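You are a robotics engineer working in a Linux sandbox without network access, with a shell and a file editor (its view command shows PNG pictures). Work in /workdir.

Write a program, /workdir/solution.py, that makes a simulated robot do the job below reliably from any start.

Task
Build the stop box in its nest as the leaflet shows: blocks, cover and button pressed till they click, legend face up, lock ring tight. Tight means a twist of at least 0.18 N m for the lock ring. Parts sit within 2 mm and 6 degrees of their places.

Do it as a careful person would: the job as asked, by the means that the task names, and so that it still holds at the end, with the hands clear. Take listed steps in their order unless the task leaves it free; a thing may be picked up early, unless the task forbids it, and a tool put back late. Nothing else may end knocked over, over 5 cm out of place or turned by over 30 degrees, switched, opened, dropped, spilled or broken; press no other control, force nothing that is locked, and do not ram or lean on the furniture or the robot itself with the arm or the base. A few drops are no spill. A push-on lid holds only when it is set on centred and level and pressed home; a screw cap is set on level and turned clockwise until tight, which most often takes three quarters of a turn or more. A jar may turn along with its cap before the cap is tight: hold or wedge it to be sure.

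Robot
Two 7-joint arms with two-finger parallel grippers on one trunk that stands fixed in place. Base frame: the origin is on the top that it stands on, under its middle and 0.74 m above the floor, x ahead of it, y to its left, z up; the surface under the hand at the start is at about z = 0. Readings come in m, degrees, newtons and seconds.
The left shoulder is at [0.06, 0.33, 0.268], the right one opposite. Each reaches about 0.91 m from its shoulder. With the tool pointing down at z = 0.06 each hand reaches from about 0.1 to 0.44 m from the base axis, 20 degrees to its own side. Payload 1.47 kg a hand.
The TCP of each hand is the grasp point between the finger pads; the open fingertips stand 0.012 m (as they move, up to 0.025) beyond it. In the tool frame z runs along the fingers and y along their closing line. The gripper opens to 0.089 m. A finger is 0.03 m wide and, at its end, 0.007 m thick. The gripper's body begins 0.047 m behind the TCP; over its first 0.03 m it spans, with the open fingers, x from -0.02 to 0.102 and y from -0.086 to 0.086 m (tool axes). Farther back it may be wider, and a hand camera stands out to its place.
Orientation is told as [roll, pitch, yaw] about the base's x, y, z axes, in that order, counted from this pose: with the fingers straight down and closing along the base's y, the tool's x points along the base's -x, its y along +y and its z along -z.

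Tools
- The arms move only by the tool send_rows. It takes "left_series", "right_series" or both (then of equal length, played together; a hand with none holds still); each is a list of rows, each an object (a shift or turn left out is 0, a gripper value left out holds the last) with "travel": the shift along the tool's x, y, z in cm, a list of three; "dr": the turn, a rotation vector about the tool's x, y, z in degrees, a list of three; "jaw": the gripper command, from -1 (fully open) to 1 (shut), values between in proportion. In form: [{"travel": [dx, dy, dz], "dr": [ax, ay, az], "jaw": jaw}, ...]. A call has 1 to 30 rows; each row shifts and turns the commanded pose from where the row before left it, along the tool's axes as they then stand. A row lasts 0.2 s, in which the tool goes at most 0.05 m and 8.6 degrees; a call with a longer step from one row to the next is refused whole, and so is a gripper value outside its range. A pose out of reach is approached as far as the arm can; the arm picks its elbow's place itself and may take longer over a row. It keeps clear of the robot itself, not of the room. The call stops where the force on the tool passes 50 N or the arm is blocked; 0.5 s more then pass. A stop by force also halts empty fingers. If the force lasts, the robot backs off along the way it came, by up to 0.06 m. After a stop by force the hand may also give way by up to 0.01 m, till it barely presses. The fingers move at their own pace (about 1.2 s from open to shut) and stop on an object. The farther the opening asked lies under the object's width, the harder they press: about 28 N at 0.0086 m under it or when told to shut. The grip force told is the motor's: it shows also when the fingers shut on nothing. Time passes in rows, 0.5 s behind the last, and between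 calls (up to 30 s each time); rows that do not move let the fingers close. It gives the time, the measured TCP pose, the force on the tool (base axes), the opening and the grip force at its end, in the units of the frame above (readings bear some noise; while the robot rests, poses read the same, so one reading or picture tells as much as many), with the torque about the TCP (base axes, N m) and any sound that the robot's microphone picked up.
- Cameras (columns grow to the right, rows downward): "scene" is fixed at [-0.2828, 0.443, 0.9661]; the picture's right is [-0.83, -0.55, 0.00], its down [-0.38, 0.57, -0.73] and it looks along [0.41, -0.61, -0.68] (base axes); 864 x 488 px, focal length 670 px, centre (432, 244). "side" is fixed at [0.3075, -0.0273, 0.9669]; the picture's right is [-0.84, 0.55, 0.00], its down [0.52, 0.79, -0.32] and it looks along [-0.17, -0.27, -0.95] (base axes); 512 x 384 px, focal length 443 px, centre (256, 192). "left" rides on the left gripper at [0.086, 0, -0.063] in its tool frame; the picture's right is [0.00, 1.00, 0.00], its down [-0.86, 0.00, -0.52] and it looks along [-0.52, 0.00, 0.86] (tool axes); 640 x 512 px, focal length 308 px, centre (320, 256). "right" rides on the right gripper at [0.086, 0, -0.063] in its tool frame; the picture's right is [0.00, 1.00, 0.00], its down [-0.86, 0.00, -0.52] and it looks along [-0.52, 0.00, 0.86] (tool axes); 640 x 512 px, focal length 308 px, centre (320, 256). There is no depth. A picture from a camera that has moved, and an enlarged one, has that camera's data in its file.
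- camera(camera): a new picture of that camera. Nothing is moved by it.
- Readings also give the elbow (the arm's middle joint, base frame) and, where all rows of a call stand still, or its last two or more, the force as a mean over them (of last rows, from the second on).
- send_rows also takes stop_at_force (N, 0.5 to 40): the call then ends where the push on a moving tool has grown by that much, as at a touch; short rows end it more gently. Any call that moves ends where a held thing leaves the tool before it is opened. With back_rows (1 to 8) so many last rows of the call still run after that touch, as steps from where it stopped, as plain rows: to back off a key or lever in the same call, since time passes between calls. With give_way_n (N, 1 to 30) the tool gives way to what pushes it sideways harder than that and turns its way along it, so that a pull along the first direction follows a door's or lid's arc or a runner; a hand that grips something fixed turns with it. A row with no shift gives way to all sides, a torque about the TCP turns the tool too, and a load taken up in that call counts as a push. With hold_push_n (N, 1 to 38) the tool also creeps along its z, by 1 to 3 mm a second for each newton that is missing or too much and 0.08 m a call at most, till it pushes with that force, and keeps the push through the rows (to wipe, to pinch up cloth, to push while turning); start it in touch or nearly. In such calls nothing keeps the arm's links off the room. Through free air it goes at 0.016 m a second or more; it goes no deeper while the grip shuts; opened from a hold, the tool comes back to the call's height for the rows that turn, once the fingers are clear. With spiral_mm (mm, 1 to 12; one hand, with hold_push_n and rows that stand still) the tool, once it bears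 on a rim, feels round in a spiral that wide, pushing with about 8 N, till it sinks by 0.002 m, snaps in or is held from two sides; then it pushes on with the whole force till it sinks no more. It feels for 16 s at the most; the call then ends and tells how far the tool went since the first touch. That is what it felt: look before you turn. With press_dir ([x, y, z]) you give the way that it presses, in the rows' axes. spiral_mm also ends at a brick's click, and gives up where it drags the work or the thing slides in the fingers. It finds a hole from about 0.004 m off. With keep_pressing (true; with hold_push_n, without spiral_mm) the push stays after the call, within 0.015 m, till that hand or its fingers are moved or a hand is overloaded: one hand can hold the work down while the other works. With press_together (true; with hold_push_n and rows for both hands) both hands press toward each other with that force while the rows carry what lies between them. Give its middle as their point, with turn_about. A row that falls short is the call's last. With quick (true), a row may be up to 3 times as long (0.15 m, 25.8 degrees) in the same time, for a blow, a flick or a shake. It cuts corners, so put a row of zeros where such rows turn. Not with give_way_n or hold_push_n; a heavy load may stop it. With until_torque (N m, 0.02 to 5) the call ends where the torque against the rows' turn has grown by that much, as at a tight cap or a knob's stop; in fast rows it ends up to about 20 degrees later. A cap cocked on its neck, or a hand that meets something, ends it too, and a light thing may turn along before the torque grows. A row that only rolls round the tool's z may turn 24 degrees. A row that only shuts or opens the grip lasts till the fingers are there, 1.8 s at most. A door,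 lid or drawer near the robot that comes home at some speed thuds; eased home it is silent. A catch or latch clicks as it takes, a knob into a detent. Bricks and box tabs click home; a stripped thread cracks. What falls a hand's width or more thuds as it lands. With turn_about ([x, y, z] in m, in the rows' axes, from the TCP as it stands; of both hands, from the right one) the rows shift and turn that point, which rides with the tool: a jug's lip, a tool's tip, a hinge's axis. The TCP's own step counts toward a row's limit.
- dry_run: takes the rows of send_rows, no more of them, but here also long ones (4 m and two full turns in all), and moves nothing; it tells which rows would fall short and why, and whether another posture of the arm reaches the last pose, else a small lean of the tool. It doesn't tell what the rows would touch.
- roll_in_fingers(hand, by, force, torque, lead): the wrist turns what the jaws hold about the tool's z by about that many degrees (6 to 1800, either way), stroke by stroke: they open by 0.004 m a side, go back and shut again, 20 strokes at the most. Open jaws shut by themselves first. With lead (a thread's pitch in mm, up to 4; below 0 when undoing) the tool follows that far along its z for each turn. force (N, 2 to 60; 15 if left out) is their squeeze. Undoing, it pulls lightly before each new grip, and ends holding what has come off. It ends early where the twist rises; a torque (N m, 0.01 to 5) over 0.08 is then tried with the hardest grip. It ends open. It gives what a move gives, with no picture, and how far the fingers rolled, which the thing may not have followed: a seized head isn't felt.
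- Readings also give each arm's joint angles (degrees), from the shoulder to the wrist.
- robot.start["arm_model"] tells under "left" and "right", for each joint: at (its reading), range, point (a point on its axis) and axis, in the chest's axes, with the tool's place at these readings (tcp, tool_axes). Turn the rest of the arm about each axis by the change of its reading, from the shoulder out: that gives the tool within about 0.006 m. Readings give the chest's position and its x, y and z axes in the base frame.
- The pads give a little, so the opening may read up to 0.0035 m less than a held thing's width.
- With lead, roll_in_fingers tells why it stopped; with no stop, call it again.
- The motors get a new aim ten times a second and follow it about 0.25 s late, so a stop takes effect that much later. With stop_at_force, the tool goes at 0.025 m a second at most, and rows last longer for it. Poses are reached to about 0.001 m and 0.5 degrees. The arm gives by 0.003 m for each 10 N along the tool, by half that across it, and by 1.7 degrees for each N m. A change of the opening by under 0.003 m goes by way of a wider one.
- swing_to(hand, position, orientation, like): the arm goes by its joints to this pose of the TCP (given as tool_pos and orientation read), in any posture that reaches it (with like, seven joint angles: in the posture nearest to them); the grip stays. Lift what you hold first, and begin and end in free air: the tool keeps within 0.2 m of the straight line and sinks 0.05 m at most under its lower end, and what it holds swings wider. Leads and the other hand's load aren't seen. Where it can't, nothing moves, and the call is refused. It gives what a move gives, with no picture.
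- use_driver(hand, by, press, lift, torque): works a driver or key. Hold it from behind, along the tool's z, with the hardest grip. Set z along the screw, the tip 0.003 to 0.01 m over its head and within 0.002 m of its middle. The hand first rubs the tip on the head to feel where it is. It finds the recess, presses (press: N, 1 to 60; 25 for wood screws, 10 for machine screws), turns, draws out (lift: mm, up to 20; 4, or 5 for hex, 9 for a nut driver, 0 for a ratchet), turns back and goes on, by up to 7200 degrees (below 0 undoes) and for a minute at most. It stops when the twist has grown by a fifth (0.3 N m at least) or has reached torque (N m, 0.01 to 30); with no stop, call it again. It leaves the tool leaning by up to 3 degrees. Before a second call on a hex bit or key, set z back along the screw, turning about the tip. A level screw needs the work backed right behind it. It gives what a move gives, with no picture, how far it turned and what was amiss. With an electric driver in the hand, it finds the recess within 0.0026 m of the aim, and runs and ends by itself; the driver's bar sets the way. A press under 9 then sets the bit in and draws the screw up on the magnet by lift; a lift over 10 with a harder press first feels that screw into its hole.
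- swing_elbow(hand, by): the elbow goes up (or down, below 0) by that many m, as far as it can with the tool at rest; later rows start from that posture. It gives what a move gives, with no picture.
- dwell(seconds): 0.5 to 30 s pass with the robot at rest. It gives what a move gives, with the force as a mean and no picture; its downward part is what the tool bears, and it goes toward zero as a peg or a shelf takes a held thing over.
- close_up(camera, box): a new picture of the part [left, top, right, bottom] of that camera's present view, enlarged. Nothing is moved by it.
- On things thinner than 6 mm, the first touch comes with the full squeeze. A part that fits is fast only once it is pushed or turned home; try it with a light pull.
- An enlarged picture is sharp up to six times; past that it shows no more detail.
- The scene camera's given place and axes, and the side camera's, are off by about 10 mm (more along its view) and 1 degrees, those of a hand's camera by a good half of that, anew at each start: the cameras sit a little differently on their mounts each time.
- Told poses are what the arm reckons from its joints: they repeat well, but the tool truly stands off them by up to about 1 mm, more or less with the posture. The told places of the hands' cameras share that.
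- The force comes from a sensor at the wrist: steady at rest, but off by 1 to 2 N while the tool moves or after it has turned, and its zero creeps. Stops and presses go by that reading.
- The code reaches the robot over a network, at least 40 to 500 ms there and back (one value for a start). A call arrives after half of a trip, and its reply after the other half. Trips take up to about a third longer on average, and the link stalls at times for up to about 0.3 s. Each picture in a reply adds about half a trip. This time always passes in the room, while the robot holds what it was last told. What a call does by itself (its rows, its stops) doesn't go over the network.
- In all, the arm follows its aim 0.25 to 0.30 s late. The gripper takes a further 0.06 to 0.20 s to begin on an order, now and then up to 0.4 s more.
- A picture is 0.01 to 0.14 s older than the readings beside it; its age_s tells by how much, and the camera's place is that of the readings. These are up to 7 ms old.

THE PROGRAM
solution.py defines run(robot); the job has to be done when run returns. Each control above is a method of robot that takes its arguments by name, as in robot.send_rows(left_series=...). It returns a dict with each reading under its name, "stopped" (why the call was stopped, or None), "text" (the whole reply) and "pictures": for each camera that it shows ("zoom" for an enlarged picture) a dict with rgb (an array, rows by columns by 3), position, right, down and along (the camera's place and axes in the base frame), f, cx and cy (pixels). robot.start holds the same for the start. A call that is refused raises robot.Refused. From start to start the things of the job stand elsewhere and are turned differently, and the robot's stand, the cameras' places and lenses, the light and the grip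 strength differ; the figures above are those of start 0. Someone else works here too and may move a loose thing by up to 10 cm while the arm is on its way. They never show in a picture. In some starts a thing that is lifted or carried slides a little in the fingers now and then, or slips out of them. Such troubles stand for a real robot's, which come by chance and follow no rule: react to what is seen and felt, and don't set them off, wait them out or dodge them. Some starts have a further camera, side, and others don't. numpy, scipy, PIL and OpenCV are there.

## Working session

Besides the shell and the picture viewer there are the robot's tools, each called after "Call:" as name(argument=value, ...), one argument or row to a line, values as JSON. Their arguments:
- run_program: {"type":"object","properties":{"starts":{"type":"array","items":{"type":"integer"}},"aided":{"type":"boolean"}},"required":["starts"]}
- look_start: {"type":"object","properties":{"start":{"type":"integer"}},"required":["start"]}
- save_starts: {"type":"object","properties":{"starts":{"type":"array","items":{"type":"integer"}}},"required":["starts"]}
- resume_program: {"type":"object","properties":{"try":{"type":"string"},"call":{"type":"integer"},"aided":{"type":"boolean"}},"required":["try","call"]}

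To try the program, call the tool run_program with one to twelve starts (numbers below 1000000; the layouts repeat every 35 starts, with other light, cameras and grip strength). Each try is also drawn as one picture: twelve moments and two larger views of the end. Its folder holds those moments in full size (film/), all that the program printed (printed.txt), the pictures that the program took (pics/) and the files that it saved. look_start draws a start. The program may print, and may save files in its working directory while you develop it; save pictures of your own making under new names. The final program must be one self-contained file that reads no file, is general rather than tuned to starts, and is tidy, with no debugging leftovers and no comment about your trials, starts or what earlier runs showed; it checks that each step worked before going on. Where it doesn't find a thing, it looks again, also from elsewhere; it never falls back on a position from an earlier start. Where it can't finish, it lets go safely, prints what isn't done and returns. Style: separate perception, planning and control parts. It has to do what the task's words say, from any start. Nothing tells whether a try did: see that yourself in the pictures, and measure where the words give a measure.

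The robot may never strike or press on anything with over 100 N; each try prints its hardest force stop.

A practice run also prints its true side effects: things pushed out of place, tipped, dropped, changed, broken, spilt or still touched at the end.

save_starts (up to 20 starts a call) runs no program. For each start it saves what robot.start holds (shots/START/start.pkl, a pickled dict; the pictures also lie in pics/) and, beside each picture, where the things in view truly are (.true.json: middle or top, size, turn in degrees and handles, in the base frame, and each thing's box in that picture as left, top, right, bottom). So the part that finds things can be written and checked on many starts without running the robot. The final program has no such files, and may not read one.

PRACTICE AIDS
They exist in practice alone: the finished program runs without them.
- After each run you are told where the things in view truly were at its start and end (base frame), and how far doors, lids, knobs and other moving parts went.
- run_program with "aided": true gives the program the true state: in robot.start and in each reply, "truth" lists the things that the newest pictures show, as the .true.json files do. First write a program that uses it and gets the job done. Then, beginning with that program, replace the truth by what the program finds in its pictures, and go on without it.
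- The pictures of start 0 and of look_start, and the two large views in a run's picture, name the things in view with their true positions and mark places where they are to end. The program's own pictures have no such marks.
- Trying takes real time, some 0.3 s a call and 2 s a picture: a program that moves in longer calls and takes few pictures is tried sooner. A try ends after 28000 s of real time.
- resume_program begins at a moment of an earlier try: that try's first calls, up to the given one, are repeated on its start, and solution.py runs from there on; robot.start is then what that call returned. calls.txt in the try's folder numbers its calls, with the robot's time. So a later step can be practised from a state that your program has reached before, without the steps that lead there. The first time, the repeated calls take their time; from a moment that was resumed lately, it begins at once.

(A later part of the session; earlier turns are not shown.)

Call:
run_program(
  starts=[17,31,81,84,86,89,90,93,97,73,85,103],
  aided=true,
)

```text
start 17: the program ran to its end; ended at 690 s after 467 calls; force stops 0; side effects: none; picture: runs/035_start17/film.png
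truly, at the start (base frame, m): cable gland middle [0.279, -0.037, 0.01], turned 146.0 degrees; legend plate middle [0.358, -0.06, 0.018], turned -90.0 degrees; stop box cover middle [0.182, -0.293, 0.031], turned -154.0 degrees; lock ring middle [0.339, -0.481, 0.005], turned 67.0 degrees; mushroom button middle [0.251, -0.478, 0.014], turned -111.0 degrees; red contact block middle [0.225, -0.389, 0.022], turned 16.0 degrees; green contact block middle [0.369, -0.243, 0.022], turned -170.0 degrees; red contact block middle [0.45, 0.024, 0.022], turned 156.0 degrees; worn brake disc middle [0.283, 0.09, 0.008], turned -80.0 degrees; joint cover middle [0.323, 0.225, 0.083], turned -90.0 degrees; leaflet middle [0.594, -0.324, 0.133], turned -99.0 degrees; leaflet middle [0.622, 0.295, 0.133], turned -90.0 degrees; stop box base middle [0.333, -0.365, 0.021], turned -90.0 degrees
truly, at the end (base frame, m): cable gland middle [0.333, -0.41, 0.025], turned -91.0 degrees; legend plate middle [0.333, -0.365, 0.064], turned -90.0 degrees; stop box cover middle [0.333, -0.365, 0.06], turned 180.0 degrees; lock ring middle [0.333, -0.365, 0.07], turned 103.0 degrees; mushroom button middle [0.333, -0.365, 0.093], turned -66.0 degrees; green contact block middle [0.333, -0.365, 0.032], turned 89.0 degrees; red contact block middle [0.333, -0.349, 0.032], turned 90.0 degrees; stop box base middle [0.333, -0.365, 0.021], turned -91.0 degrees; leaflet middle [0.594, -0.324, 0.133], turned -99.0 degrees; joint cover middle [0.323, 0.225, 0.083], turned -90.0 degrees
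Trying again: the gland slipped out of the fingers.

start 31: the program ran to its end; ended at 923 s after 625 calls; force stops 0; side effects: none; picture: runs/035_start31/film.png
truly, at the start (base frame, m): cable gland middle [0.175, -0.001, 0.01], turned 119.0 degrees; legend plate middle [0.258, 0.14, 0.018], turned -90.0 degrees; stop box cover middle [0.096, -0.211, 0.031], turned -41.0 degrees; lock ring middle [0.198, -0.063, 0.005], turned 64.0 degrees; mushroom button middle [0.187, -0.354, 0.014], turned 144.0 degrees; red contact block middle [0.248, 0.213, 0.022], turned 0.0 degrees; green contact block middle [0.054, 0.136, 0.022], turned 77.0 degrees; red contact block middle [0.275, -0.089, 0.022], turned -30.0 degrees; safety goggles middle [0.418, -0.68, 0.257], turned -80.0 degrees; leaflet middle [0.489, -0.091, 0.133], turned -98.0 degrees; stop box base middle [0.233, -0.165, 0.021], turned -90.0 degrees; top tool cabinet drawer middle [0.316, -0.83, 0.123], slid to 0.0 (shut 0.0, open 0.375); second tool cabinet drawer middle [0.316, -0.83, 0.015], slid to 0.0 (shut 0.0, open 0.375)
truly, at the end (base frame, m): cable gland middle [0.233, -0.21, 0.025], turned -91.0 degrees; legend plate middle [0.233, -0.165, 0.064], turned -91.0 degrees; stop box cover middle [0.233, -0.165, 0.06], turned -90.0 degrees; lock ring middle [0.233, -0.165, 0.07], turned 27.0 degrees; mushroom button middle [0.233, -0.165, 0.093], turned -169.0 degrees; red contact block middle [0.233, -0.149, 0.032], turned -90.0 degrees; green contact block middle [0.233, -0.165, 0.032], turned 90.0 degrees; red contact block middle [0.233, -0.181, 0.032], turned 89.0 degrees; stop box base middle [0.233, -0.165, 0.021], turned -91.0 degrees; leaflet middle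 [0.489, -0.091, 0.133], turned -98.0 degrees; leaflet middle [0.522, 0.495, 0.133], turned -90.0 degrees
truly, parts that move: top tool cabinet drawer slides from 0 (shut) to 375 (open) mm: 0 at the start, 0 to 0 on the way, 0 at the end; second tool cabinet drawer slides from 0 (shut) to 375 (open) mm: 0 at the start, 0 to 0 on the way, 0 at the end
Trying again: the green block slipped out of the fingers.
Trying again: the button slipped out of the fingers.

start 81: the program ran to its end; ended at 246 s after 175 calls; force stops 0; side effects: none; picture: runs/035_start81/film.png
truly, at the start (base frame, m): cable gland middle [0.278, -0.118, 0.01], turned -114.0 degrees; legend plate middle [0.358, -0.06, 0.018], turned -90.0 degrees; stop box cover middle [0.359, -0.233, 0.031], turned -4.0 degrees; lock ring middle [0.435, -0.208, 0.005], turned 72.0 degrees; mushroom button middle [0.442, -0.31, 0.014], turned 18.0 degrees; red contact block middle [0.236, -0.253, 0.022], turned 140.0 degrees; green contact block middle [0.193, -0.485, 0.022], turned -104.0 degrees; red contact block middle [0.164, -0.34, 0.022], turned 5.0 degrees; worn brake disc middle [0.283, 0.09, 0.008], turned -80.0 degrees; joint cover middle [0.323, 0.225, 0.083], turned -90.0 degrees; leaflet middle [0.61, -0.322, 0.133], turned -92.0 degrees; safety goggles middle [0.518, -0.88, 0.257], turned -80.0 degrees; stop box base middle [0.333, -0.365, 0.021], turned -90.0 degrees; leaflet middle [0.622, 0.295, 0.133], turned -90.0 degrees
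truly, at the end (base frame, m): cable gland middle [0.278, -0.118, 0.01], turned -114.0 degrees; legend plate middle [0.358, -0.06, 0.018], turned -90.0 degrees; stop box cover middle [0.359, -0.233, 0.031], turned -4.0 degrees; lock ring middle [0.435, -0.208, 0.005], turned 72.0 degrees; mushroom button middle [0.442, -0.31, 0.014], turned 18.0 degrees; red contact block middle [0.333, -0.349, 0.032], turned 90.0 degrees; green contact block middle [0.333, -0.365, 0.032], turned -90.0 degrees; red contact block middle [0.164, -0.34, 0.022], turned 5.0 degrees; stop box base middle [0.333, -0.365, 0.021], turned -90.0 degrees
Stopped: the red block is out of reach. Not done: red block, gland, cover, legend, ring, button.

start 84: the program ran to its end; ended at 547 s after 370 calls; force stops 0; side effects: none; picture: runs/035_start84/film.png
truly, at the start (base frame, m): cable gland middle [0.288, 0.205, 0.01], turned 169.0 degrees; legend plate middle [0.258, 0.14, 0.018], turned -90.0 degrees; stop box cover middle [0.188, -0.303, 0.031], turned -10.0 degrees; lock ring middle [0.331, -0.261, 0.005], turned -158.0 degrees; mushroom button middle [0.125, -0.051, 0.014], turned 151.0 degrees; red contact block middle [0.103, 0.107, 0.022], turned 16.0 degrees; green contact block middle [0.083, -0.172, 0.022], turned 64.0 degrees; red contact block middle [0.203, -0.017, 0.022], turned 132.0 degrees; safety goggles middle [0.418, -0.68, 0.257], turned -80.0 degrees; leaflet middle [0.509, -0.184, 0.133], turned -88.0 degrees; top tool cabinet drawer middle [0.316, -0.83, 0.123], slid to 0.0 (shut 0.0, open 0.375); stop box base middle [0.233, -0.165, 0.021], turned -90.0 degrees; second tool cabinet drawer middle [0.316, -0.83, 0.015], slid to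 0.0 (shut 0.0, open 0.375)
truly, at the end (base frame, m): cable gland middle [0.233, -0.209, 0.025], turned -90.0 degrees; legend plate middle [0.233, -0.165, 0.064], turned -90.0 degrees; stop box cover middle [0.233, -0.165, 0.06], turned 0.0 degrees; lock ring middle [0.233, -0.165, 0.07], turned 164.0 degrees; mushroom button middle [0.233, -0.165, 0.093], turned -134.0 degrees; red contact block middle [0.233, -0.149, 0.032], turned -90.0 degrees; green contact block middle [0.233, -0.165, 0.032], turned -90.0 degrees; red contact block middle [0.233, -0.181, 0.032], turned -90.0 degrees; stop box base middle [0.233, -0.165, 0.021], turned -90.0 degrees; joint cover middle [0.223, 0.425, 0.083], turned -90.0 degrees; leaflet middle [0.509, -0.184, 0.133], turned -88.0 degrees; leaflet middle [0.522, 0.495, 0.133], turned -90.0 degrees
truly, parts that move: top tool cabinet drawer slides from 0 (shut) to 375 (open) mm: 0 at the start, 0 to 0 on the way, 0 at the end; second tool cabinet drawer slides from 0 (shut) to 375 (open) mm: 0 at the start, 0 to 0 on the way, 0 at the end

start 86: the program ran to its end; ended at 670 s after 471 calls; force stops 0; side effects: none; picture: runs/035_start86/film.png
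truly, at the start (base frame, m): cable gland middle [0.383, -0.066, 0.01], turned -30.0 degrees; legend plate middle [0.308, 0.19, 0.018], turned -90.0 degrees; stop box cover middle [0.252, -0.291, 0.031], turned 65.0 degrees; lock ring middle [0.341, -0.206, 0.005], turned 45.0 degrees; mushroom button middle [0.062, -0.2, 0.014], turned 73.0 degrees; red contact block middle [0.385, 0.186, 0.022], turned -125.0 degrees; green contact block middle [0.376, -0.12, 0.022], turned -111.0 degrees; red contact block middle [0.235, -0.006, 0.022], turned 37.0 degrees; safety goggles middle [0.468, -0.63, 0.257], turned -80.0 degrees; leaflet middle [0.563, -0.093, 0.133], turned -93.0 degrees; top tool cabinet drawer middle [0.366, -0.78, 0.123], slid to 0.0 (shut 0.0, open 0.375); stop box base middle [0.283, -0.115, 0.021], turned -90.0 degrees; second tool cabinet drawer middle [0.366, -0.78, 0.015], slid to 0.0 (shut 0.0, open 0.375)
truly, at the end (base frame, m): cable gland middle [0.283, -0.159, 0.025], turned -90.0 degrees; legend plate middle [0.283, -0.114, 0.064], turned 66.0 degrees; stop box cover middle [0.283, -0.115, 0.06], turned 90.0 degrees; lock ring middle [0.283, -0.114, 0.07], turned 155.0 degrees; mushroom button middle [0.062, -0.2, 0.014], turned 73.0 degrees; red contact block middle [0.283, -0.099, 0.032], turned 90.0 degrees; green contact block middle [0.283, -0.115, 0.032], turned 90.0 degrees; red contact block middle [0.283, -0.131, 0.032], turned -90.0 degrees; stop box base middle [0.283, -0.115, 0.021], turned -90.0 degrees; leaflet middle [0.563, -0.093, 0.133], turned -93.0 degrees; leaflet middle [0.572, 0.545, 0.133], turned -90.0 degrees; worn brake disc middle [0.233, 0.34, 0.008], turned -80.0 degrees
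truly, parts that move: top tool cabinet drawer slides from 0 (shut) to 375 (open) mm: 0 at the start, 0 to 0 on the way, 0 at the end; second tool cabinet drawer slides from 0 (shut) to 375 (open) mm: 0 at the start, 0 to 0 on the way, 0 at the end
Trying again: the ring slipped out of the fingers.
Stopped: the lock ring did not get tight. Not done: ring, button.

start 89: the program ran to its end; ended at 507 s after 383 calls; force stops 0; side effects: none; picture: runs/035_start89/film.png
truly, at the start (base frame, m): cable gland middle [0.362, -0.237, 0.01], turned -28.0 degrees; legend plate middle [0.358, -0.06, 0.018], turned -90.0 degrees; stop box cover middle [0.242, -0.18, 0.031], turned -126.0 degrees; lock ring middle [0.466, -0.446, 0.005], turned -140.0 degrees; mushroom button middle [0.238, -0.627, 0.014], turned -179.0 degrees; red contact block middle [0.433, -0.229, 0.022], turned -151.0 degrees; green contact block middle [0.227, -0.515, 0.022], turned 122.0 degrees; red contact block middle [0.172, -0.37, 0.022], turned -8.0 degrees; worn brake disc middle [0.283, 0.09, 0.008], turned -80.0 degrees; joint cover middle [0.323, 0.225, 0.083], turned -90.0 degrees; leaflet middle [0.628, -0.314, 0.133], turned -92.0 degrees; leaflet middle [0.622, 0.295, 0.133], turned -90.0 degrees; stop box base middle [0.333, -0.365, 0.021], turned -90.0 degrees
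truly, at the end (base frame, m): cable gland middle [0.333, -0.41, 0.025], turned -90.0 degrees; legend plate middle [0.333, -0.365, 0.064], turned -91.0 degrees; stop box cover middle [0.333, -0.365, 0.06], turned 180.0 degrees; lock ring middle [0.333, -0.365, 0.07], turned 17.0 degrees; mushroom button middle [0.332, -0.365, 0.093], turned 122.0 degrees; red contact block middle [0.333, -0.349, 0.032], turned -90.0 degrees; green contact block middle [0.333, -0.365, 0.032], turned 89.0 degrees; red contact block middle [0.333, -0.381, 0.032], turned 90.0 degrees; stop box base middle [0.333, -0.365, 0.021], turned -90.0 degrees; leaflet middle [0.628, -0.314, 0.133], turned -92.0 degrees; joint cover middle [0.323, 0.225, 0.083], turned -90.0 degrees

start 90: the program ran to its end; ended at 654 s after 388 calls; force stops 0; side effects: none; picture: runs/035_start90/film.png
truly, at the start (base frame, m): cable gland middle [0.174, -0.375, 0.01], turned -138.0 degrees; legend plate middle [0.358, -0.06, 0.018], turned -90.0 degrees; stop box cover middle [0.292, -0.483, 0.031], turned -103.0 degrees; lock ring middle [0.325, -0.227, 0.005], turned -4.0 degrees; mushroom button middle [0.453, -0.465, 0.014], turned 139.0 degrees; red contact block middle [0.233, -0.324, 0.022], turned 83.0 degrees; green contact block middle [0.202, -0.228, 0.022], turned -171.0 degrees; red contact block middle [0.433, -0.251, 0.022], turned 74.0 degrees; worn brake disc middle [0.283, 0.09, 0.008], turned -80.0 degrees; safety goggles middle [0.518, -0.88, 0.257], turned -80.0 degrees; leaflet middle [0.598, -0.373, 0.133], turned -89.0 degrees; stop box base middle [0.333, -0.365, 0.021], turned -90.0 degrees; top tool cabinet drawer middle [0.416, -1.03, 0.123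], slid to 0.0 (shut 0.0, open 0.375); leaflet middle [0.622, 0.295, 0.133], turned -90.0 degrees
truly, at the end (base frame, m): cable gland middle [0.332, -0.41, 0.025], turned -91.0 degrees; legend plate middle [0.333, -0.365, 0.064], turned -91.0 degrees; stop box cover middle [0.333, -0.365, 0.06], turned 0.0 degrees; lock ring middle [0.333, -0.365, 0.07], turned -28.0 degrees; mushroom button middle [0.333, -0.365, 0.093], turned -57.0 degrees; red contact block middle [0.333, -0.381, 0.032], turned -90.0 degrees; green contact block middle [0.333, -0.365, 0.032], turned 89.0 degrees; red contact block middle [0.333, -0.349, 0.032], turned 89.0 degrees; stop box base middle [0.333, -0.365, 0.021], turned -91.0 degrees; leaflet middle [0.598, -0.373, 0.133], turned -89.0 degrees
truly, parts that move: top tool cabinet drawer slides from 0 (shut) to 375 (open) mm: 0 at the start, 0 to 0 on the way, 0 at the end

start 93: the program ran to its end; ended at 517 s after 372 calls; force stops 0; side effects: none; picture: runs/035_start93/film.png
truly, at the start (base frame, m): cable gland middle [0.452, -0.072, 0.01], turned -66.0 degrees; legend plate middle [0.358, -0.06, 0.018], turned -90.0 degrees; stop box cover middle [0.2, -0.164, 0.031], turned 109.0 degrees; lock ring middle [0.239, -0.477, 0.005], turned 179.0 degrees; mushroom button middle [0.365, -0.246, 0.014], turned 75.0 degrees; red contact block middle [0.381, -0.468, 0.022], turned -107.0 degrees; green contact block middle [0.294, -0.23, 0.022], turned 162.0 degrees; red contact block middle [0.108, -0.019, 0.022], turned -9.0 degrees; leaflet middle [0.538, -0.37, 0.133], turned -94.0 degrees; worn brake disc middle [0.283, 0.09, 0.008], turned -80.0 degrees; stop box base middle [0.333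, -0.365, 0.021], turned -90.0 degrees; safety goggles middle [0.518, -0.88, 0.257], turned -80.0 degrees; leaflet middle [0.622, 0.295, 0.133], turned -90.0 degrees
truly, at the end (base frame, m): cable gland middle [0.333, -0.41, 0.025], turned -91.0 degrees; legend plate middle [0.333, -0.365, 0.064], turned -91.0 degrees; stop box cover middle [0.333, -0.365, 0.06], turned 90.0 degrees; lock ring middle [0.333, -0.365, 0.07], turned -144.0 degrees; mushroom button middle [0.333, -0.365, 0.093], turned 13.0 degrees; red contact block middle [0.333, -0.349, 0.032], turned -91.0 degrees; green contact block middle [0.333, -0.365, 0.032], turned 89.0 degrees; red contact block middle [0.333, -0.381, 0.032], turned -91.0 degrees; stop box base middle [0.333, -0.365, 0.021], turned -91.0 degrees; leaflet middle [0.538, -0.37, 0.133], turned -94.0 degrees

start 97: the program ran to its end; ended at 86 s after 69 calls; force stops 0; side effects: none; picture: runs/035_start97/film.png
truly, at the start (base frame, m): cable gland middle [0.352, -0.132, 0.01], turned 5.0 degrees; legend plate middle [0.258, 0.14, 0.018], turned -90.0 degrees; stop box cover middle [0.084, -0.166, 0.031], turned -146.0 degrees; lock ring middle [0.342, -0.207, 0.005], turned -93.0 degrees; mushroom button middle [0.28, -0.065, 0.014], turned -7.0 degrees; red contact block middle [0.342, -0.063, 0.022], turned 30.0 degrees; green contact block middle [0.103, 0.005, 0.022], turned 18.0 degrees; red contact block middle [-0.019, 0.169, 0.022], turned -12.0 degrees; safety goggles middle [0.418, -0.68, 0.257], turned -80.0 degrees; leaflet middle [0.523, -0.019, 0.133], turned -93.0 degrees; stop box base middle [0.233, -0.165, 0.021], turned -90.0 degrees; top tool cabinet drawer middle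 [0.316, -0.83, 0.123], slid to 0.0 (shut 0.0, open 0.375)
truly, at the end (base frame, m): cable gland middle [0.352, -0.132, 0.01], turned 5.0 degrees; legend plate middle [0.258, 0.14, 0.018], turned -90.0 degrees; stop box cover middle [0.084, -0.166, 0.031], turned -146.0 degrees; lock ring middle [0.342, -0.207, 0.005], turned -93.0 degrees; mushroom button middle [0.28, -0.065, 0.014], turned -7.0 degrees; red contact block middle [0.342, -0.063, 0.022], turned 30.0 degrees; green contact block middle [0.103, 0.005, 0.022], turned 18.0 degrees; red contact block middle [-0.019, 0.169, 0.022], turned -12.0 degrees; worn brake disc middle [0.183, 0.29, 0.008], turned -80.0 degrees; joint cover middle [0.223, 0.425, 0.083], turned -90.0 degrees; leaflet middle [0.522, 0.495, 0.133], turned -90.0 degrees; stop box base middle [0.233, -0.165, 0.021], turned -90.0 degrees
truly, parts that move: top tool cabinet drawer slides from 0 (shut) to 375 (open) mm: 0 at the start, 0 to 0 on the way, 0 at the end
Stopped: the red block is out of reach. Not done: red block, green block, red block, gland, cover, legend, ring, button.

start 73: the program crashed; ended at 6 s after 3 calls; force stops 0; side effects: none; picture: runs/035_start73/film.png
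truly, at the start (base frame, m): cable gland middle [0.406, 0.225, 0.01], turned -121.0 degrees; legend plate middle [0.308, 0.19, 0.018], turned -90.0 degrees; stop box cover middle [0.288, -0.302, 0.031], turned -66.0 degrees; lock ring middle [0.315, -0.003, 0.005], turned -58.0 degrees; mushroom button middle [0.154, -0.127, 0.014], turned 129.0 degrees; red contact block middle [0.416, -0.138, 0.022], turned -142.0 degrees; green contact block middle [0.19, 0.045, 0.022], turned 174.0 degrees; red contact block middle [0.252, 0.154, 0.022], turned -20.0 degrees; safety goggles middle [0.468, -0.63, 0.257], turned -80.0 degrees; leaflet middle [0.559, -0.116, 0.133], turned -91.0 degrees; stop box base middle [0.283, -0.115, 0.021], turned -90.0 degrees
truly, at the end (base frame, m): cable gland middle [0.406, 0.225, 0.01], turned -121.0 degrees; legend plate middle [0.308, 0.19, 0.018], turned -90.0 degrees; stop box cover middle [0.288, -0.302, 0.031], turned -66.0 degrees; lock ring middle [0.315, -0.003, 0.005], turned -58.0 degrees; mushroom button middle [0.154, -0.127, 0.014], turned 129.0 degrees; red contact block middle [0.416, -0.138, 0.022], turned -142.0 degrees; green contact block middle [0.19, 0.045, 0.022], turned 174.0 degrees; red contact block middle [0.252, 0.154, 0.022], turned -20.0 degrees; joint cover middle [0.273, 0.475, 0.083], turned -90.0 degrees; safety goggles middle [0.468, -0.63, 0.257], turned -80.0 degrees; leaflet middle [0.559, -0.116, 0.133], turned -91.0 degrees; leaflet middle [0.572, 0.545, 0.133], turned -90.0 degrees; worn brake disc middle [0.233, 0.34, 0.008], turned -80.0 degrees; stop box base middle [0.283, -0.115, 0.021], turned -90.0 degrees
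Traceback (most recent call last):
  File "solution.py", line 2214, in run
    try: _run(robot)
         ~~~~^^^^^^^
  File "solution.py", line 2177, in run
    assembly = Assembly(hands, hands.survey([KINDS[name] for name in left_to_do]))
                               ~~~~~~~~~~~~^^^^^^^^^^^^^^^^^^^^^^^^^^^^^^^^^^^^^^
  File "solution.py", line 1693, in survey
    camera.learn_colours(views)
    ~~~~~~~~~~~~~~~~~~~~^^^^^^^
  File "solution.py", line 310, in learn_colours
    bright, pale, warm = tints(np.vstack([view.smooth[::2, ::2].reshape(-1, 3) for view in views]))
                               ~~~~~~~~~^^^^^^^^^^^^^^^^^^^^^^^^^^^^^^^^^^^^^^^^^^^^^^^^^^^^^^^^^^
ValueError: need at least one array to concatenate

start 85: the program ran to its end; ended at 528 s after 350 calls; force stops 0; side effects: none; picture: runs/035_start85/film.png
truly, at the start (base frame, m): cable gland middle [0.309, -0.196, 0.01], turned 89.0 degrees; legend plate middle [0.308, 0.19, 0.018], turned -90.0 degrees; stop box cover middle [0.291, -0.301, 0.031], turned 26.0 degrees; lock ring middle [0.393, -0.151, 0.005], turned -153.0 degrees; mushroom button middle [0.225, 0.033, 0.014], turned -46.0 degrees; red contact block middle [0.204, 0.138, 0.022], turned 72.0 degrees; green contact block middle [0.373, -0.057, 0.022], turned -167.0 degrees; red contact block middle [0.277, 0.271, 0.022], turned -37.0 degrees; safety goggles middle [0.468, -0.63, 0.257], turned -80.0 degrees; leaflet middle [0.567, -0.142, 0.133], turned -92.0 degrees; stop box base middle [0.283, -0.115, 0.021], turned -90.0 degrees; top tool cabinet drawer middle [0.366, -0.78, 0.123], slid to 0.0 (shut 0.0, open 0.375); second tool cabinet drawer middle [0.366, -0.78, 0.015], slid to 0.0 (shut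 0.0, open 0.375)
truly, at the end (base frame, m): cable gland middle [0.283, -0.16, 0.025], turned -91.0 degrees; legend plate middle [0.283, -0.115, 0.064], turned -91.0 degrees; stop box cover middle [0.283, -0.115, 0.06], turned -1.0 degrees; lock ring middle [0.283, -0.115, 0.07], turned 153.0 degrees; mushroom button middle [0.283, -0.115, 0.093], turned -60.0 degrees; red contact block middle [0.283, -0.099, 0.032], turned -91.0 degrees; green contact block middle [0.283, -0.115, 0.032], turned -91.0 degrees; red contact block middle [0.283, -0.131, 0.032], turned 89.0 degrees; stop box base middle [0.283, -0.115, 0.021], turned -91.0 degrees; joint cover middle [0.273, 0.475, 0.083], turned -90.0 degrees; leaflet middle [0.567, -0.142, 0.133], turned -92.0 degrees; leaflet middle [0.572, 0.545, 0.133], turned -90.0 degrees; worn brake disc middle [0.233, 0.34, 0.008], turned -80.0 degrees
truly, parts that move: top tool cabinet drawer slides from 0 (shut) to 375 (open) mm: 0 at the start, 0 to 0 on the way, 0 at the end; second tool cabinet drawer slides from 0 (shut) to 375 (open) mm: 0 at the start, 0 to 0 on the way, 0 at the end

start 103: the program ran to its end; ended at 764 s after 578 calls; force stops 0; side effects: none; picture: runs/035_start103/film.png
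truly, at the start (base frame, m): cable gland middle [0.472, -0.423, 0.01], turned 76.0 degrees; legend plate middle [0.358, -0.06, 0.018], turned -90.0 degrees; stop box cover middle [0.373, -0.515, 0.031], turned -145.0 degrees; lock ring middle [0.196, -0.293, 0.005], turned -33.0 degrees; mushroom button middle [0.378, -0.276, 0.014], turned -73.0 degrees; red contact block middle [0.268, -0.275, 0.022], turned 135.0 degrees; green contact block middle [0.123, -0.239, 0.022], turned -2.0 degrees; red contact block middle [0.32, -0.123, 0.022], turned 33.0 degrees; stop box base middle [0.333, -0.365, 0.021], turned -90.0 degrees; safety goggles middle [0.518, -0.88, 0.257], turned -80.0 degrees; leaflet middle [0.622, -0.315, 0.133], turned -90.0 degrees; worn brake disc middle [0.283, 0.09, 0.008], turned -80.0 degrees; joint cover middle [0.323, 0.225, 0.083], turned -90.0 degrees
truly, at the end (base frame, m): cable gland middle [0.333, -0.41, 0.025], turned -91.0 degrees; legend plate middle [0.333, -0.365, 0.064], turned -91.0 degrees; stop box cover middle [0.333, -0.365, 0.06], turned -91.0 degrees; lock ring middle [0.333, -0.365, 0.07], turned -73.0 degrees; mushroom button middle [0.333, -0.365, 0.093], turned 145.0 degrees; red contact block middle [0.333, -0.349, 0.032], turned 89.0 degrees; green contact block middle [0.333, -0.365, 0.032], turned -90.0 degrees; red contact block middle [0.333, -0.381, 0.032], turned -91.0 degrees; stop box base middle [0.333, -0.365, 0.021], turned -91.0 degrees; leaflet middle [0.622, -0.315, 0.133], turned -90.0 degrees; joint cover middle [0.323, 0.225, 0.083], turned -90.0 degrees
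Trying again: the green block slipped out of the fingers.
Trying again: the red block slipped out of the fingers.
Trying again: the fingers did not get hold of the button.
```

```bash
cd /workdir; cat src/36_measure.py src/37_locate.py
```

```text
# ======================================================================================
# Perception: exact poses from close views
# ======================================================================================

def calibrate(camera, nest, near, far):
    """Finds how the camera sits on the hand, from views of the nest with the hand turned both ways.

    Returns the pose of the nest, with x toward the slot of the base, and the share of edges met.
    """
    def mount(values):
        return CAMERA_MOUNT @ motion(values[:6])

    def plate(values):
        return nest @ shift(*values[6:8]) @ turn(z=values[8])

    def base(values):
        return plate(values) @ shift(*values[9:11]) @ turn(z=values[11])

    def sights(views, solid, place, channels, **options):
        return [Sight(view, solid, lambda values, tool=view.tool: inverse(tool @ mount(values)) @ place(values),
                      channels, **options) for view in views]

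    spread, values = (5, 5, 8, 0.5, 0.5, 0.5, 15, 15, 5, 0.5, 0.5, 0.5), None
    outlines = sights(near, NEST, plate, HUE) + sights(far, NEST, plate, HUE, slack=2.0)
    for reach in (15, 12, 10, 8, 6, 4, 3, 2, 1.2, 1, 0.7, 0.5, 0.5):
        rims = sights(near, RIM, base, BRIGHTNESS) if reach < 1.5 else []
        values, shares = fit_edges(outlines + rims, spread, [reach], values)
        camera.mount = mount(values)

    def slot_edges(pose):
        seen = [(view, view.edges(SLOT, pose)) for view in near]
        return sum(np.minimum(edge_strengths(view, edges, np.arange(-2, 2.1, 0.5), BRIGHTNESS).max(1), 15).sum()
                   for view, edges in seen if len(edges.points))

    side = max((turn(z=angle) for angle in (0, 90, 180, 270)), key=lambda side: slot_edges(base(values) @ side))
    camera.debug = values, sorted(slot_edges(base(values) @ turn(z=a)) for a in (0, 90, 180, 270))  #D
    return plate(values) @ side, np.mean(shares[:len(near)])


FIXED = 0.01


def table_spread(kind, pose):
    """How far a fit may move a thing that lies on the table."""
    return 2, 2, FIXED, FIXED, FIXED, 6 if kind.period_at(pose) else FIXED


def fit_pose(view, kind, pose, spread, reaches, frame=None, screens=()):
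    """Moves a thing till its edges fit a view; returns the share of them that were met, and its pose.

    spread is how far it is expected to shift along the axes of a frame and to turn about them.
    """
    frame = shift(*moved(pose, kind.solid.middle)) if frame is None else frame
    back, rest = inverse(view.pose) @ frame, inverse(frame) @ pose
    sight = Sight(view, kind.solid, lambda values: back @ motion(values) @ rest, kind.channels, screens)
    values, shares = fit_edges([sight], spread, reaches)
    note("fit", kind.name, values, round(shares[0], 2))  #D
    return shares[0], frame @ motion(values) @ rest


def edge_contrasts(view, thing, shifts, step, screens=()):
    """For each shift of a thing and each point of its edges: the change of colour over a step (mm) to both sides."""
    edges = view.edges(thing.kind.solid, thing.pose, screens)
    if not len(edges.points):
        return np.zeros((len(shifts), 1))
    pixels = view.project(moved(thing.pose, edges.points) + shifts[:, None])
    across = step * view.scale(thing.middle) * edges.normals
    change = sample(view.smooth, pixels + across) - sample(view.smooth, pixels - across)
    return np.sqrt(np.minimum(np.linalg.norm(change @ thing.kind.channels.T, axis=2), 50))


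def level_shifts(reach, count):
    return np.mgrid[-reach:reach:count * 1j, -reach:reach:count * 1j, :1].reshape(3, -1).T


def snap_to_edges(view, kind, pose):
    """Shifts and turns a thing on the table to where its edges meet the strongest ones of the picture."""
    middle, shifts, options = moved(pose, kind.solid.middle), level_shifts(9, 19), []
    for angle in range(0, kind.period_at(pose) or 1, 5):
        turned = shift(*middle) @ turn(z=angle) @ shift(*-middle) @ pose
        scores = edge_contrasts(view, Thing(kind, turned), shifts, 0.7).mean(1)
        options.append((scores.max(), shift(*shifts[scores.argmax()]) @ turned))
    return max(options, key=SCORE)[1]


def measure_on_table(view, thing):
    """The exact pose of a thing that lies about where it was last seen, or None if it does not."""
    kind = thing.kind
    score, pose = settle([view], kind, thing.pose)
    note("settle", kind.name, round(score, 2), pose[:2, 3] - thing.pose[:2, 3])  #D
    if score < LEAST_MATCH:
        return None
    share, pose = fit_pose(view, kind, snap_to_edges(view, kind, pose), table_spread(kind, pose), (1.5, 1, 0.7, 0.5))
    return pose if share > 0.4 else None


def measure_in_hand(view, kind, held):
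    """The pose of a held part in the tool's frame; it may have slid and swung between the pads."""
    pads = view.tool @ shift(z=fingertip(view.gap) - 6)
    share, pose = 0, None
    for across, along, swing, reaches in ((0.1, 1, 0.25, (1.5,)), (0.2, 4, 1, (5, 3, 2)), (6, 8, 10, (8, 6, 4, 3, 2))):
        if share < 0.85:
            spread = across, 0.3, along, 0.25, swing, 0.25
            fit = fit_pose(view, kind, view.tool @ held, spread, (*reaches, 1.2, 0.7, 0.4), pads)
            share, pose = fit if fit[0] > share + 0.1 else (share, pose)
    return inverse(view.tool) @ pose if share > 0.35 else None


def measure_box(view, nest, landmarks, things):
    """The pose of the box, which has a little play in its nest, from the edges of its landmarks.

    The landmarks, and the things that may hide them, are given as they stand when the box is centred.
    """
    shifts = level_shifts(3.3, 23)
    contrasts = np.hstack([edge_contrasts(view, mark, shifts, 0.4, screens(things, mark)) for mark in landmarks])
    start = shift(*shifts[np.argmax(contrasts.mean(1) - 0.03 * (shifts ** 2).sum(1))]) @ nest

    def box(values):
        return start @ shift(*values[:2]) @ turn(z=values[2])

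    def place(mark, values):
        return inverse(view.pose) @ box(values) @ inverse(nest) @ mark.pose

    sights = [Sight(view, mark.kind.solid, partial(place, mark), mark.kind.channels, screens(things, mark))
              for mark in landmarks]
    values, shares = fit_edges(sights, (0.6, 0.6, 0.6), (0.8, 0.6, 0.4))
    note("box", view.tool[:3, :3].T @ (box(values) - nest)[:3, 3], "yaw %.1f" % values[2], np.array(shares))  #D
    return box(values) if max(shares) > 0.45 else nest


def screens(things, but):
    """The solids that may hide a thing."""
    return [(thing.kind.solid, thing.pose) for thing in things
            if thing.kind is not but.kind or distance(thing.pose, but.pose) > 8]


def is_at(thing, pose, proud=5):
    """Whether a part is at a place, or at most so proud of it, as nearly as pictures tell."""
    offset, period = inverse(pose) @ thing.pose, thing.kind.period
    return np.hypot(*offset[:2, 3]) < 2.5 and -5 < offset[2, 3] < max(proud, 5) and lean(offset) < 6 \
        and not (period and abs(wrap(heading(offset), period)) > 6)


def fit_on_seat(view, thing, things):
    spread = (1.5, 1.5, 2, FIXED, FIXED, 2 if thing.kind.period else FIXED)
    return fit_pose(view, thing.kind, thing.pose, spread, (2, 1.2, 0.7, 0.4), screens=screens(things, thing))


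def sits_there(view, thing, things):
    """Whether a view shows a part at its place among other things, with any lettering on top."""
    share, pose = fit_on_seat(view, thing, things)
    blank = thing.kind.lettered and read_marks([view], thing.kind, pose)[0] < -0.22
    return share > 0.45 and not blank and is_at(Thing(thing.kind, pose), thing.pose)


def lettering_turn(view, thing, things):
    """How far a seated part's lettering is turned from where it should be; None if the view does not show it."""
    seen, pose = read_marks([view], thing.kind, fit_on_seat(view, thing, things)[1])
    note("lettering", seen, heading(pose))  #D
    return heading(inverse(thing.pose) @ pose) if seen > 0.1 else None


# ======================================================================================
# Perception: parts that have fallen or been moved, and may lie any way up
# ======================================================================================

def evidence(view, kind, known):
    """The pixels of a kind's colour: those of no known thing, the others, and how the rest speaks against it."""
    coloured, (covered, taken) = view.colours == kind.colours[0], np.zeros((2, *view.colours.shape), bool)
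    for thing in known:
        if view.inside(view.project(thing.middle), -200):
            shape = grown(view.silhouette(thing.kind.solid, thing.pose), 2.5 * view.scale(thing.middle))
            covered |= shape
            if thing.kind.colours[:1] == kind.colours[:1]:
                taken |= shape
    own = coloured & ~taken
    if GREY in kind.colours:
        own |= (view.colours == GREY) & ~covered & grown(ndimage.binary_opening(own), 5 * view.focal / view.pose[2, 3])
    unsure = covered | np.isin(view.colours, (*kind.colours, SHADE, DARK))
    return own, coloured & taken, np.where(own | coloured | (view.colours == HIDDEN), 0, np.where(unsure, 0.4, 1))


def strays(views, kind, known):
    """Points at which two or more views show a patch of a kind's colour, each with how plainly they do."""
    masks, radius = [evidence(view, kind, known)[0] for view in views], kind.solid.radius
    fills = [ndimage.uniform_filter(mask * np.float32(1), int(1.5 * radius * view.focal / view.pose[2, 3]))
             for view, mask in zip(views, masks)]
    for view, mask in zip(views, masks):
        _, _, boxes, middles = cv2.connectedComponentsWithStats(closed(mask, 2).view(np.uint8))
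        for (_, _, width, height, area), pixel in zip(boxes[1:], middles[1:]):
            points = np.array([view.on_level(pixel, level) for level in range(3, 110, 4)])
            across = 2 * radius * view.scale(points[0])
            if 0.25 < max(width, height) / across < 2 and area > max(0.025 * across ** 2, 15):
                agreed = sum((sample(fill, other.project(points)[None])[0] * other.inside(other.project(points))
                              for other, fill in zip(views, fills) if other is not view), np.zeros(len(points)))
                if agreed.max() > 0.06:
                    yield agreed.max() * min(area / across ** 2, 0.25), points[agreed.argmax()]


class Cutout:
    """A small copy of the evidence that a view gives round a point."""
    RADIUS, SIZE = 22, 80

    def __init__(self, view, kind, point, known):
        self.view, self.kind = view, kind
        self.zoom = self.RADIUS / (view.scale(point) * kind.solid.radius)
        self.corner = view.project(point) * self.zoom - self.SIZE / 2
        self.own, self.taken, self.against = (
            cv2.warpAffine(ndimage.uniform_filter(layer.astype(np.float32), 3), np.c_[self.zoom * np.eye(2), -self.corner],
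                           (self.SIZE, self.SIZE)) for layer in evidence(view, kind, known))
        grid, middle = np.mgrid[:self.SIZE, :self.SIZE][::-1].T.swapaxes(0, 1), np.full(2, self.SIZE / 2)
        for _ in range(6):
            near = self.own * (np.linalg.norm(grid - middle, axis=2) < 1.2 * self.RADIUS)
            middle = (np.tensordot(near, grid) + middle) / (near.sum() + 1)
        self.own, self.middle = near, (middle + self.corner) / self.zoom

    def overlap(self, pose):
        shape = self.view.silhouette(self.kind.solid, pose, self.corner, self.own.shape, self.zoom)
        taken = self.taken[shape].sum()
        return (self.own[shape].sum() + 0.45 * taken) / (self.own.sum() + taken + self.against[shape].sum() + 20)


def crossing(cutouts, near):
    """The point nearest to the lines of sight through the middles of the patches."""
    weights, target = 0.01 * np.eye(3), 0.01 * np.asarray(near)
    for cutout in cutouts:
        eye = cutout.view.pose[:3, 3]
        ray = cutout.view.on_level(cutout.middle, 0) - eye
        across = np.eye(3) - np.outer(ray, ray) / (ray @ ray)
        weights, target = weights + across, target + across @ eye
    return np.linalg.solve(weights, target)


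def attitudes(kind):
    """Turns that bring a shape into every attitude, about 16 degrees apart."""
    for index in range(80 if kind.period else 160):
        leant = turn(z=137.5 * index) @ turn(y=np.degrees(np.arccos(1 - (index + 0.5) / 80)))
        yield from (leant @ turn(z=spin) for spin in range(0, kind.period or 1, 15))


def outline_poses(views, kind, point, known):
    """The few poses whose silhouettes agree best with the views, and a function that rates a pose by that."""
    for _ in range(2):
        cutouts = [Cutout(view, kind, point, known) for view in views]
        point = crossing(cutouts, point)
    centre = shift(*kind.solid.cloud[len(kind.solid.corners):].mean(0))

    def rate(pose):
        return np.mean([cutout.overlap(pose) for cutout in cutouts])

    def climb(pose):
        best = rate(pose)
        for step in (3, 1.5, 0.7):
            for move in np.tile(np.vstack([np.eye(6), -np.eye(6)]) * step * (1, 1, 1, 3, 3, 3), (3, 1)):
                nearby = pose @ centre @ motion(move) @ inverse(centre)
                score = rate(nearby)
                best, pose = (score, nearby) if score > best else (best, pose)
        return pose

    starts = []
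    for pose in sorted((shift(*point) @ turned @ inverse(centre) for turned in attitudes(kind)), key=rate, reverse=True):
        if len(starts) < 8 and not any(kind.turn_between(pose, other) < 25 for other in starts):
            starts.append(pose)
    return sorted(map(climb, starts), key=rate, reverse=True)[:3], rate


def fit_in_views(views, kind, pose, screens, free):
    """Fits a thing to the edges of several views, free in all directions or only on the table."""
    middle = moved(pose, kind.solid.middle)
    frame = pose @ shift(*kind.solid.middle) if free else shift(*middle)
    spread = (2, 2, 2, 6, 6, 6 if kind.period else FIXED) if free else table_spread(kind, pose)

    def place(values):
        return frame @ motion(values) @ inverse(frame) @ pose

    sights = [Sight(view, kind.solid, lambda values, back=inverse(view.pose): back @ place(values), kind.channels,
                    screens, slack=0.3) for view in views]
    values, shares = fit_edges(sights, spread, (2.5, 2, 1.5, 1, 0.7))
    return np.mean(shares), place(values)


def laid_flat(kind, pose):
    """The nearest pose that lies on the table with one of its axes straight up."""
    axis = pose[:3, np.abs(pose[2, :3]).argmax()]
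    righting = np.eye(4)
    righting[:3, :3] = Rotation.align_vectors([UP], [axis * np.sign(axis[2])])[0].as_matrix()
    middle = moved(pose, kind.solid.middle)
    pose = shift(*middle) @ righting @ shift(*-middle) @ pose
    return stood(pose) if lean(pose) < 1 else shift(z=-moved(pose, kind.solid.corners)[:, 2].min()) @ pose


def perches(seat):
    """Poses of a part that has dropped onto its seat, or hangs level or askew on what stands there."""
    askew = [turn(x=x, y=y) for x, y in ((18, 0), (-18, 0), (0, 18), (0, -18))]
    return [seat, shift(z=7) @ seat, shift(z=14) @ seat] + [shift(z=10) @ seat @ turned for turned in askew]


def darkness(view, width):
    """How much each pixel looks like part of a dark mark that many pixels wide; with no width, like black plastic."""
    if not width:
        return np.select([view.colours == colour for colour in (DARK, GREY, SHADE)], [1, 0.7, 0.4]).astype(np.float32)
    depth = ndimage.black_tophat(np.log(view.smooth.max(2) + 8), int(1.5 * width) + 3)
    return np.minimum(ndimage.maximum_filter(depth, 4) / 0.4, 1)


def marks_seen(views, kind, poses):
    """For each pose, how dark the views are where its marks would show; 0 if they would be hidden."""
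    points, normals, width = kind.marks
    totals = np.zeros(len(poses))
    for view in views:
        dark = darkness(view, width * view.scale(poses[0][:3, 3]))
        for index, pose in enumerate(poses):
            eye = moved(inverse(pose), view.pose[:3, 3])
            sight = (eye - points) / np.linalg.norm(eye - points, axis=1, keepdims=True)
            seen = ((sight * normals).sum(1) > 0.2) & ~kind.solid.crossed(points, eye)[0]
            totals[index] += np.mean(seen * (sample(dark, view.project(moved(pose, points))[None])[0] - 0.4))
    return totals / len(views)


def read_marks(views, kind, pose):
    """How plainly the views show a part's marks, and its pose with any lettering turned as they show it."""
    turned = [pose @ turn(z=angle) for angle in range(360 if kind.lettered else 1)]
    seen = marks_seen(views, kind, turned) if kind.marks else np.array([0.1 * pose[2, 2]])
    best = ndimage.gaussian_filter1d(seen, 3, mode="wrap").argmax()
    note("   marks %.2f lean %.0f" % (seen.max(), lean(pose)))  #D
    return seen.max(), turned[best]


def locate(views, kind, point, known, guesses=()):
    """How well several close views show a part at about a point, from 0 to 2, and that part."""
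    if len(views) < 2:
        return 0, None
    point = max(strays(views, kind, known), default=(0, point),
                key=lambda stray: stray[0] / (20 + apart(stray[1], point)))[1]
    poses, rate = outline_poses(views, kind, point, known)
    hiding = [(thing.kind.solid, thing.pose) for thing in known]

    def fitted(pose, free=True):
        share, pose = fit_in_views(views, kind, pose, hiding, free)
        sunk = max(-1.5 - moved(pose, kind.solid.corners)[:, 2].min(), 0)
        note("   option share %.2f iou %.2f sunk %.1f lean %.0f" % (share, rate(pose), sunk, lean(pose)))  #D
        return share + rate(pose) - 0.05 * sunk, pose

    def with_marks(score, pose):
        seen, pose = read_marks(views, kind, pose)
        return score + 1.2 * seen, pose

    def best_fit(starts, free):
        """The best fit from some starts, and its pose turned the way up that the marks tell."""
        best = max((fitted(pose, free) for pose in starts), key=SCORE)
        best = max(best, fitted(best[1], free), key=SCORE)
        flipped = fitted(best[1] @ kind.flip if free else laid_flat(kind, best[1] @ kind.flip), free)
        return max(best[0], flipped[0]), max(with_marks(*best), with_marks(*flipped), key=SCORE)[1]

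    starts = [*(pose @ roll for pose in poses for roll in kind.rolls), *guesses]
    score, pose = best_fit(starts, free=True)
    flat_score, flat = best_fit([laid_flat(kind, start) for start in (pose, *starts[::3])], free=False)
    note("locate", kind.name, "%.2f flat %.2f" % (score, flat_score), moved(pose, kind.solid.middle), "lean %.1f %.1f" % (lean(pose), lean(flat)))  #D
    if flat_score > score - (0.3 if kind.turn_between(flat, pose) < 20 else 0.05):
        return max(score, flat_score), Thing(kind, flat, exact=lean(flat) > 1)
    return score, Thing(kind, pose, exact=True)
```

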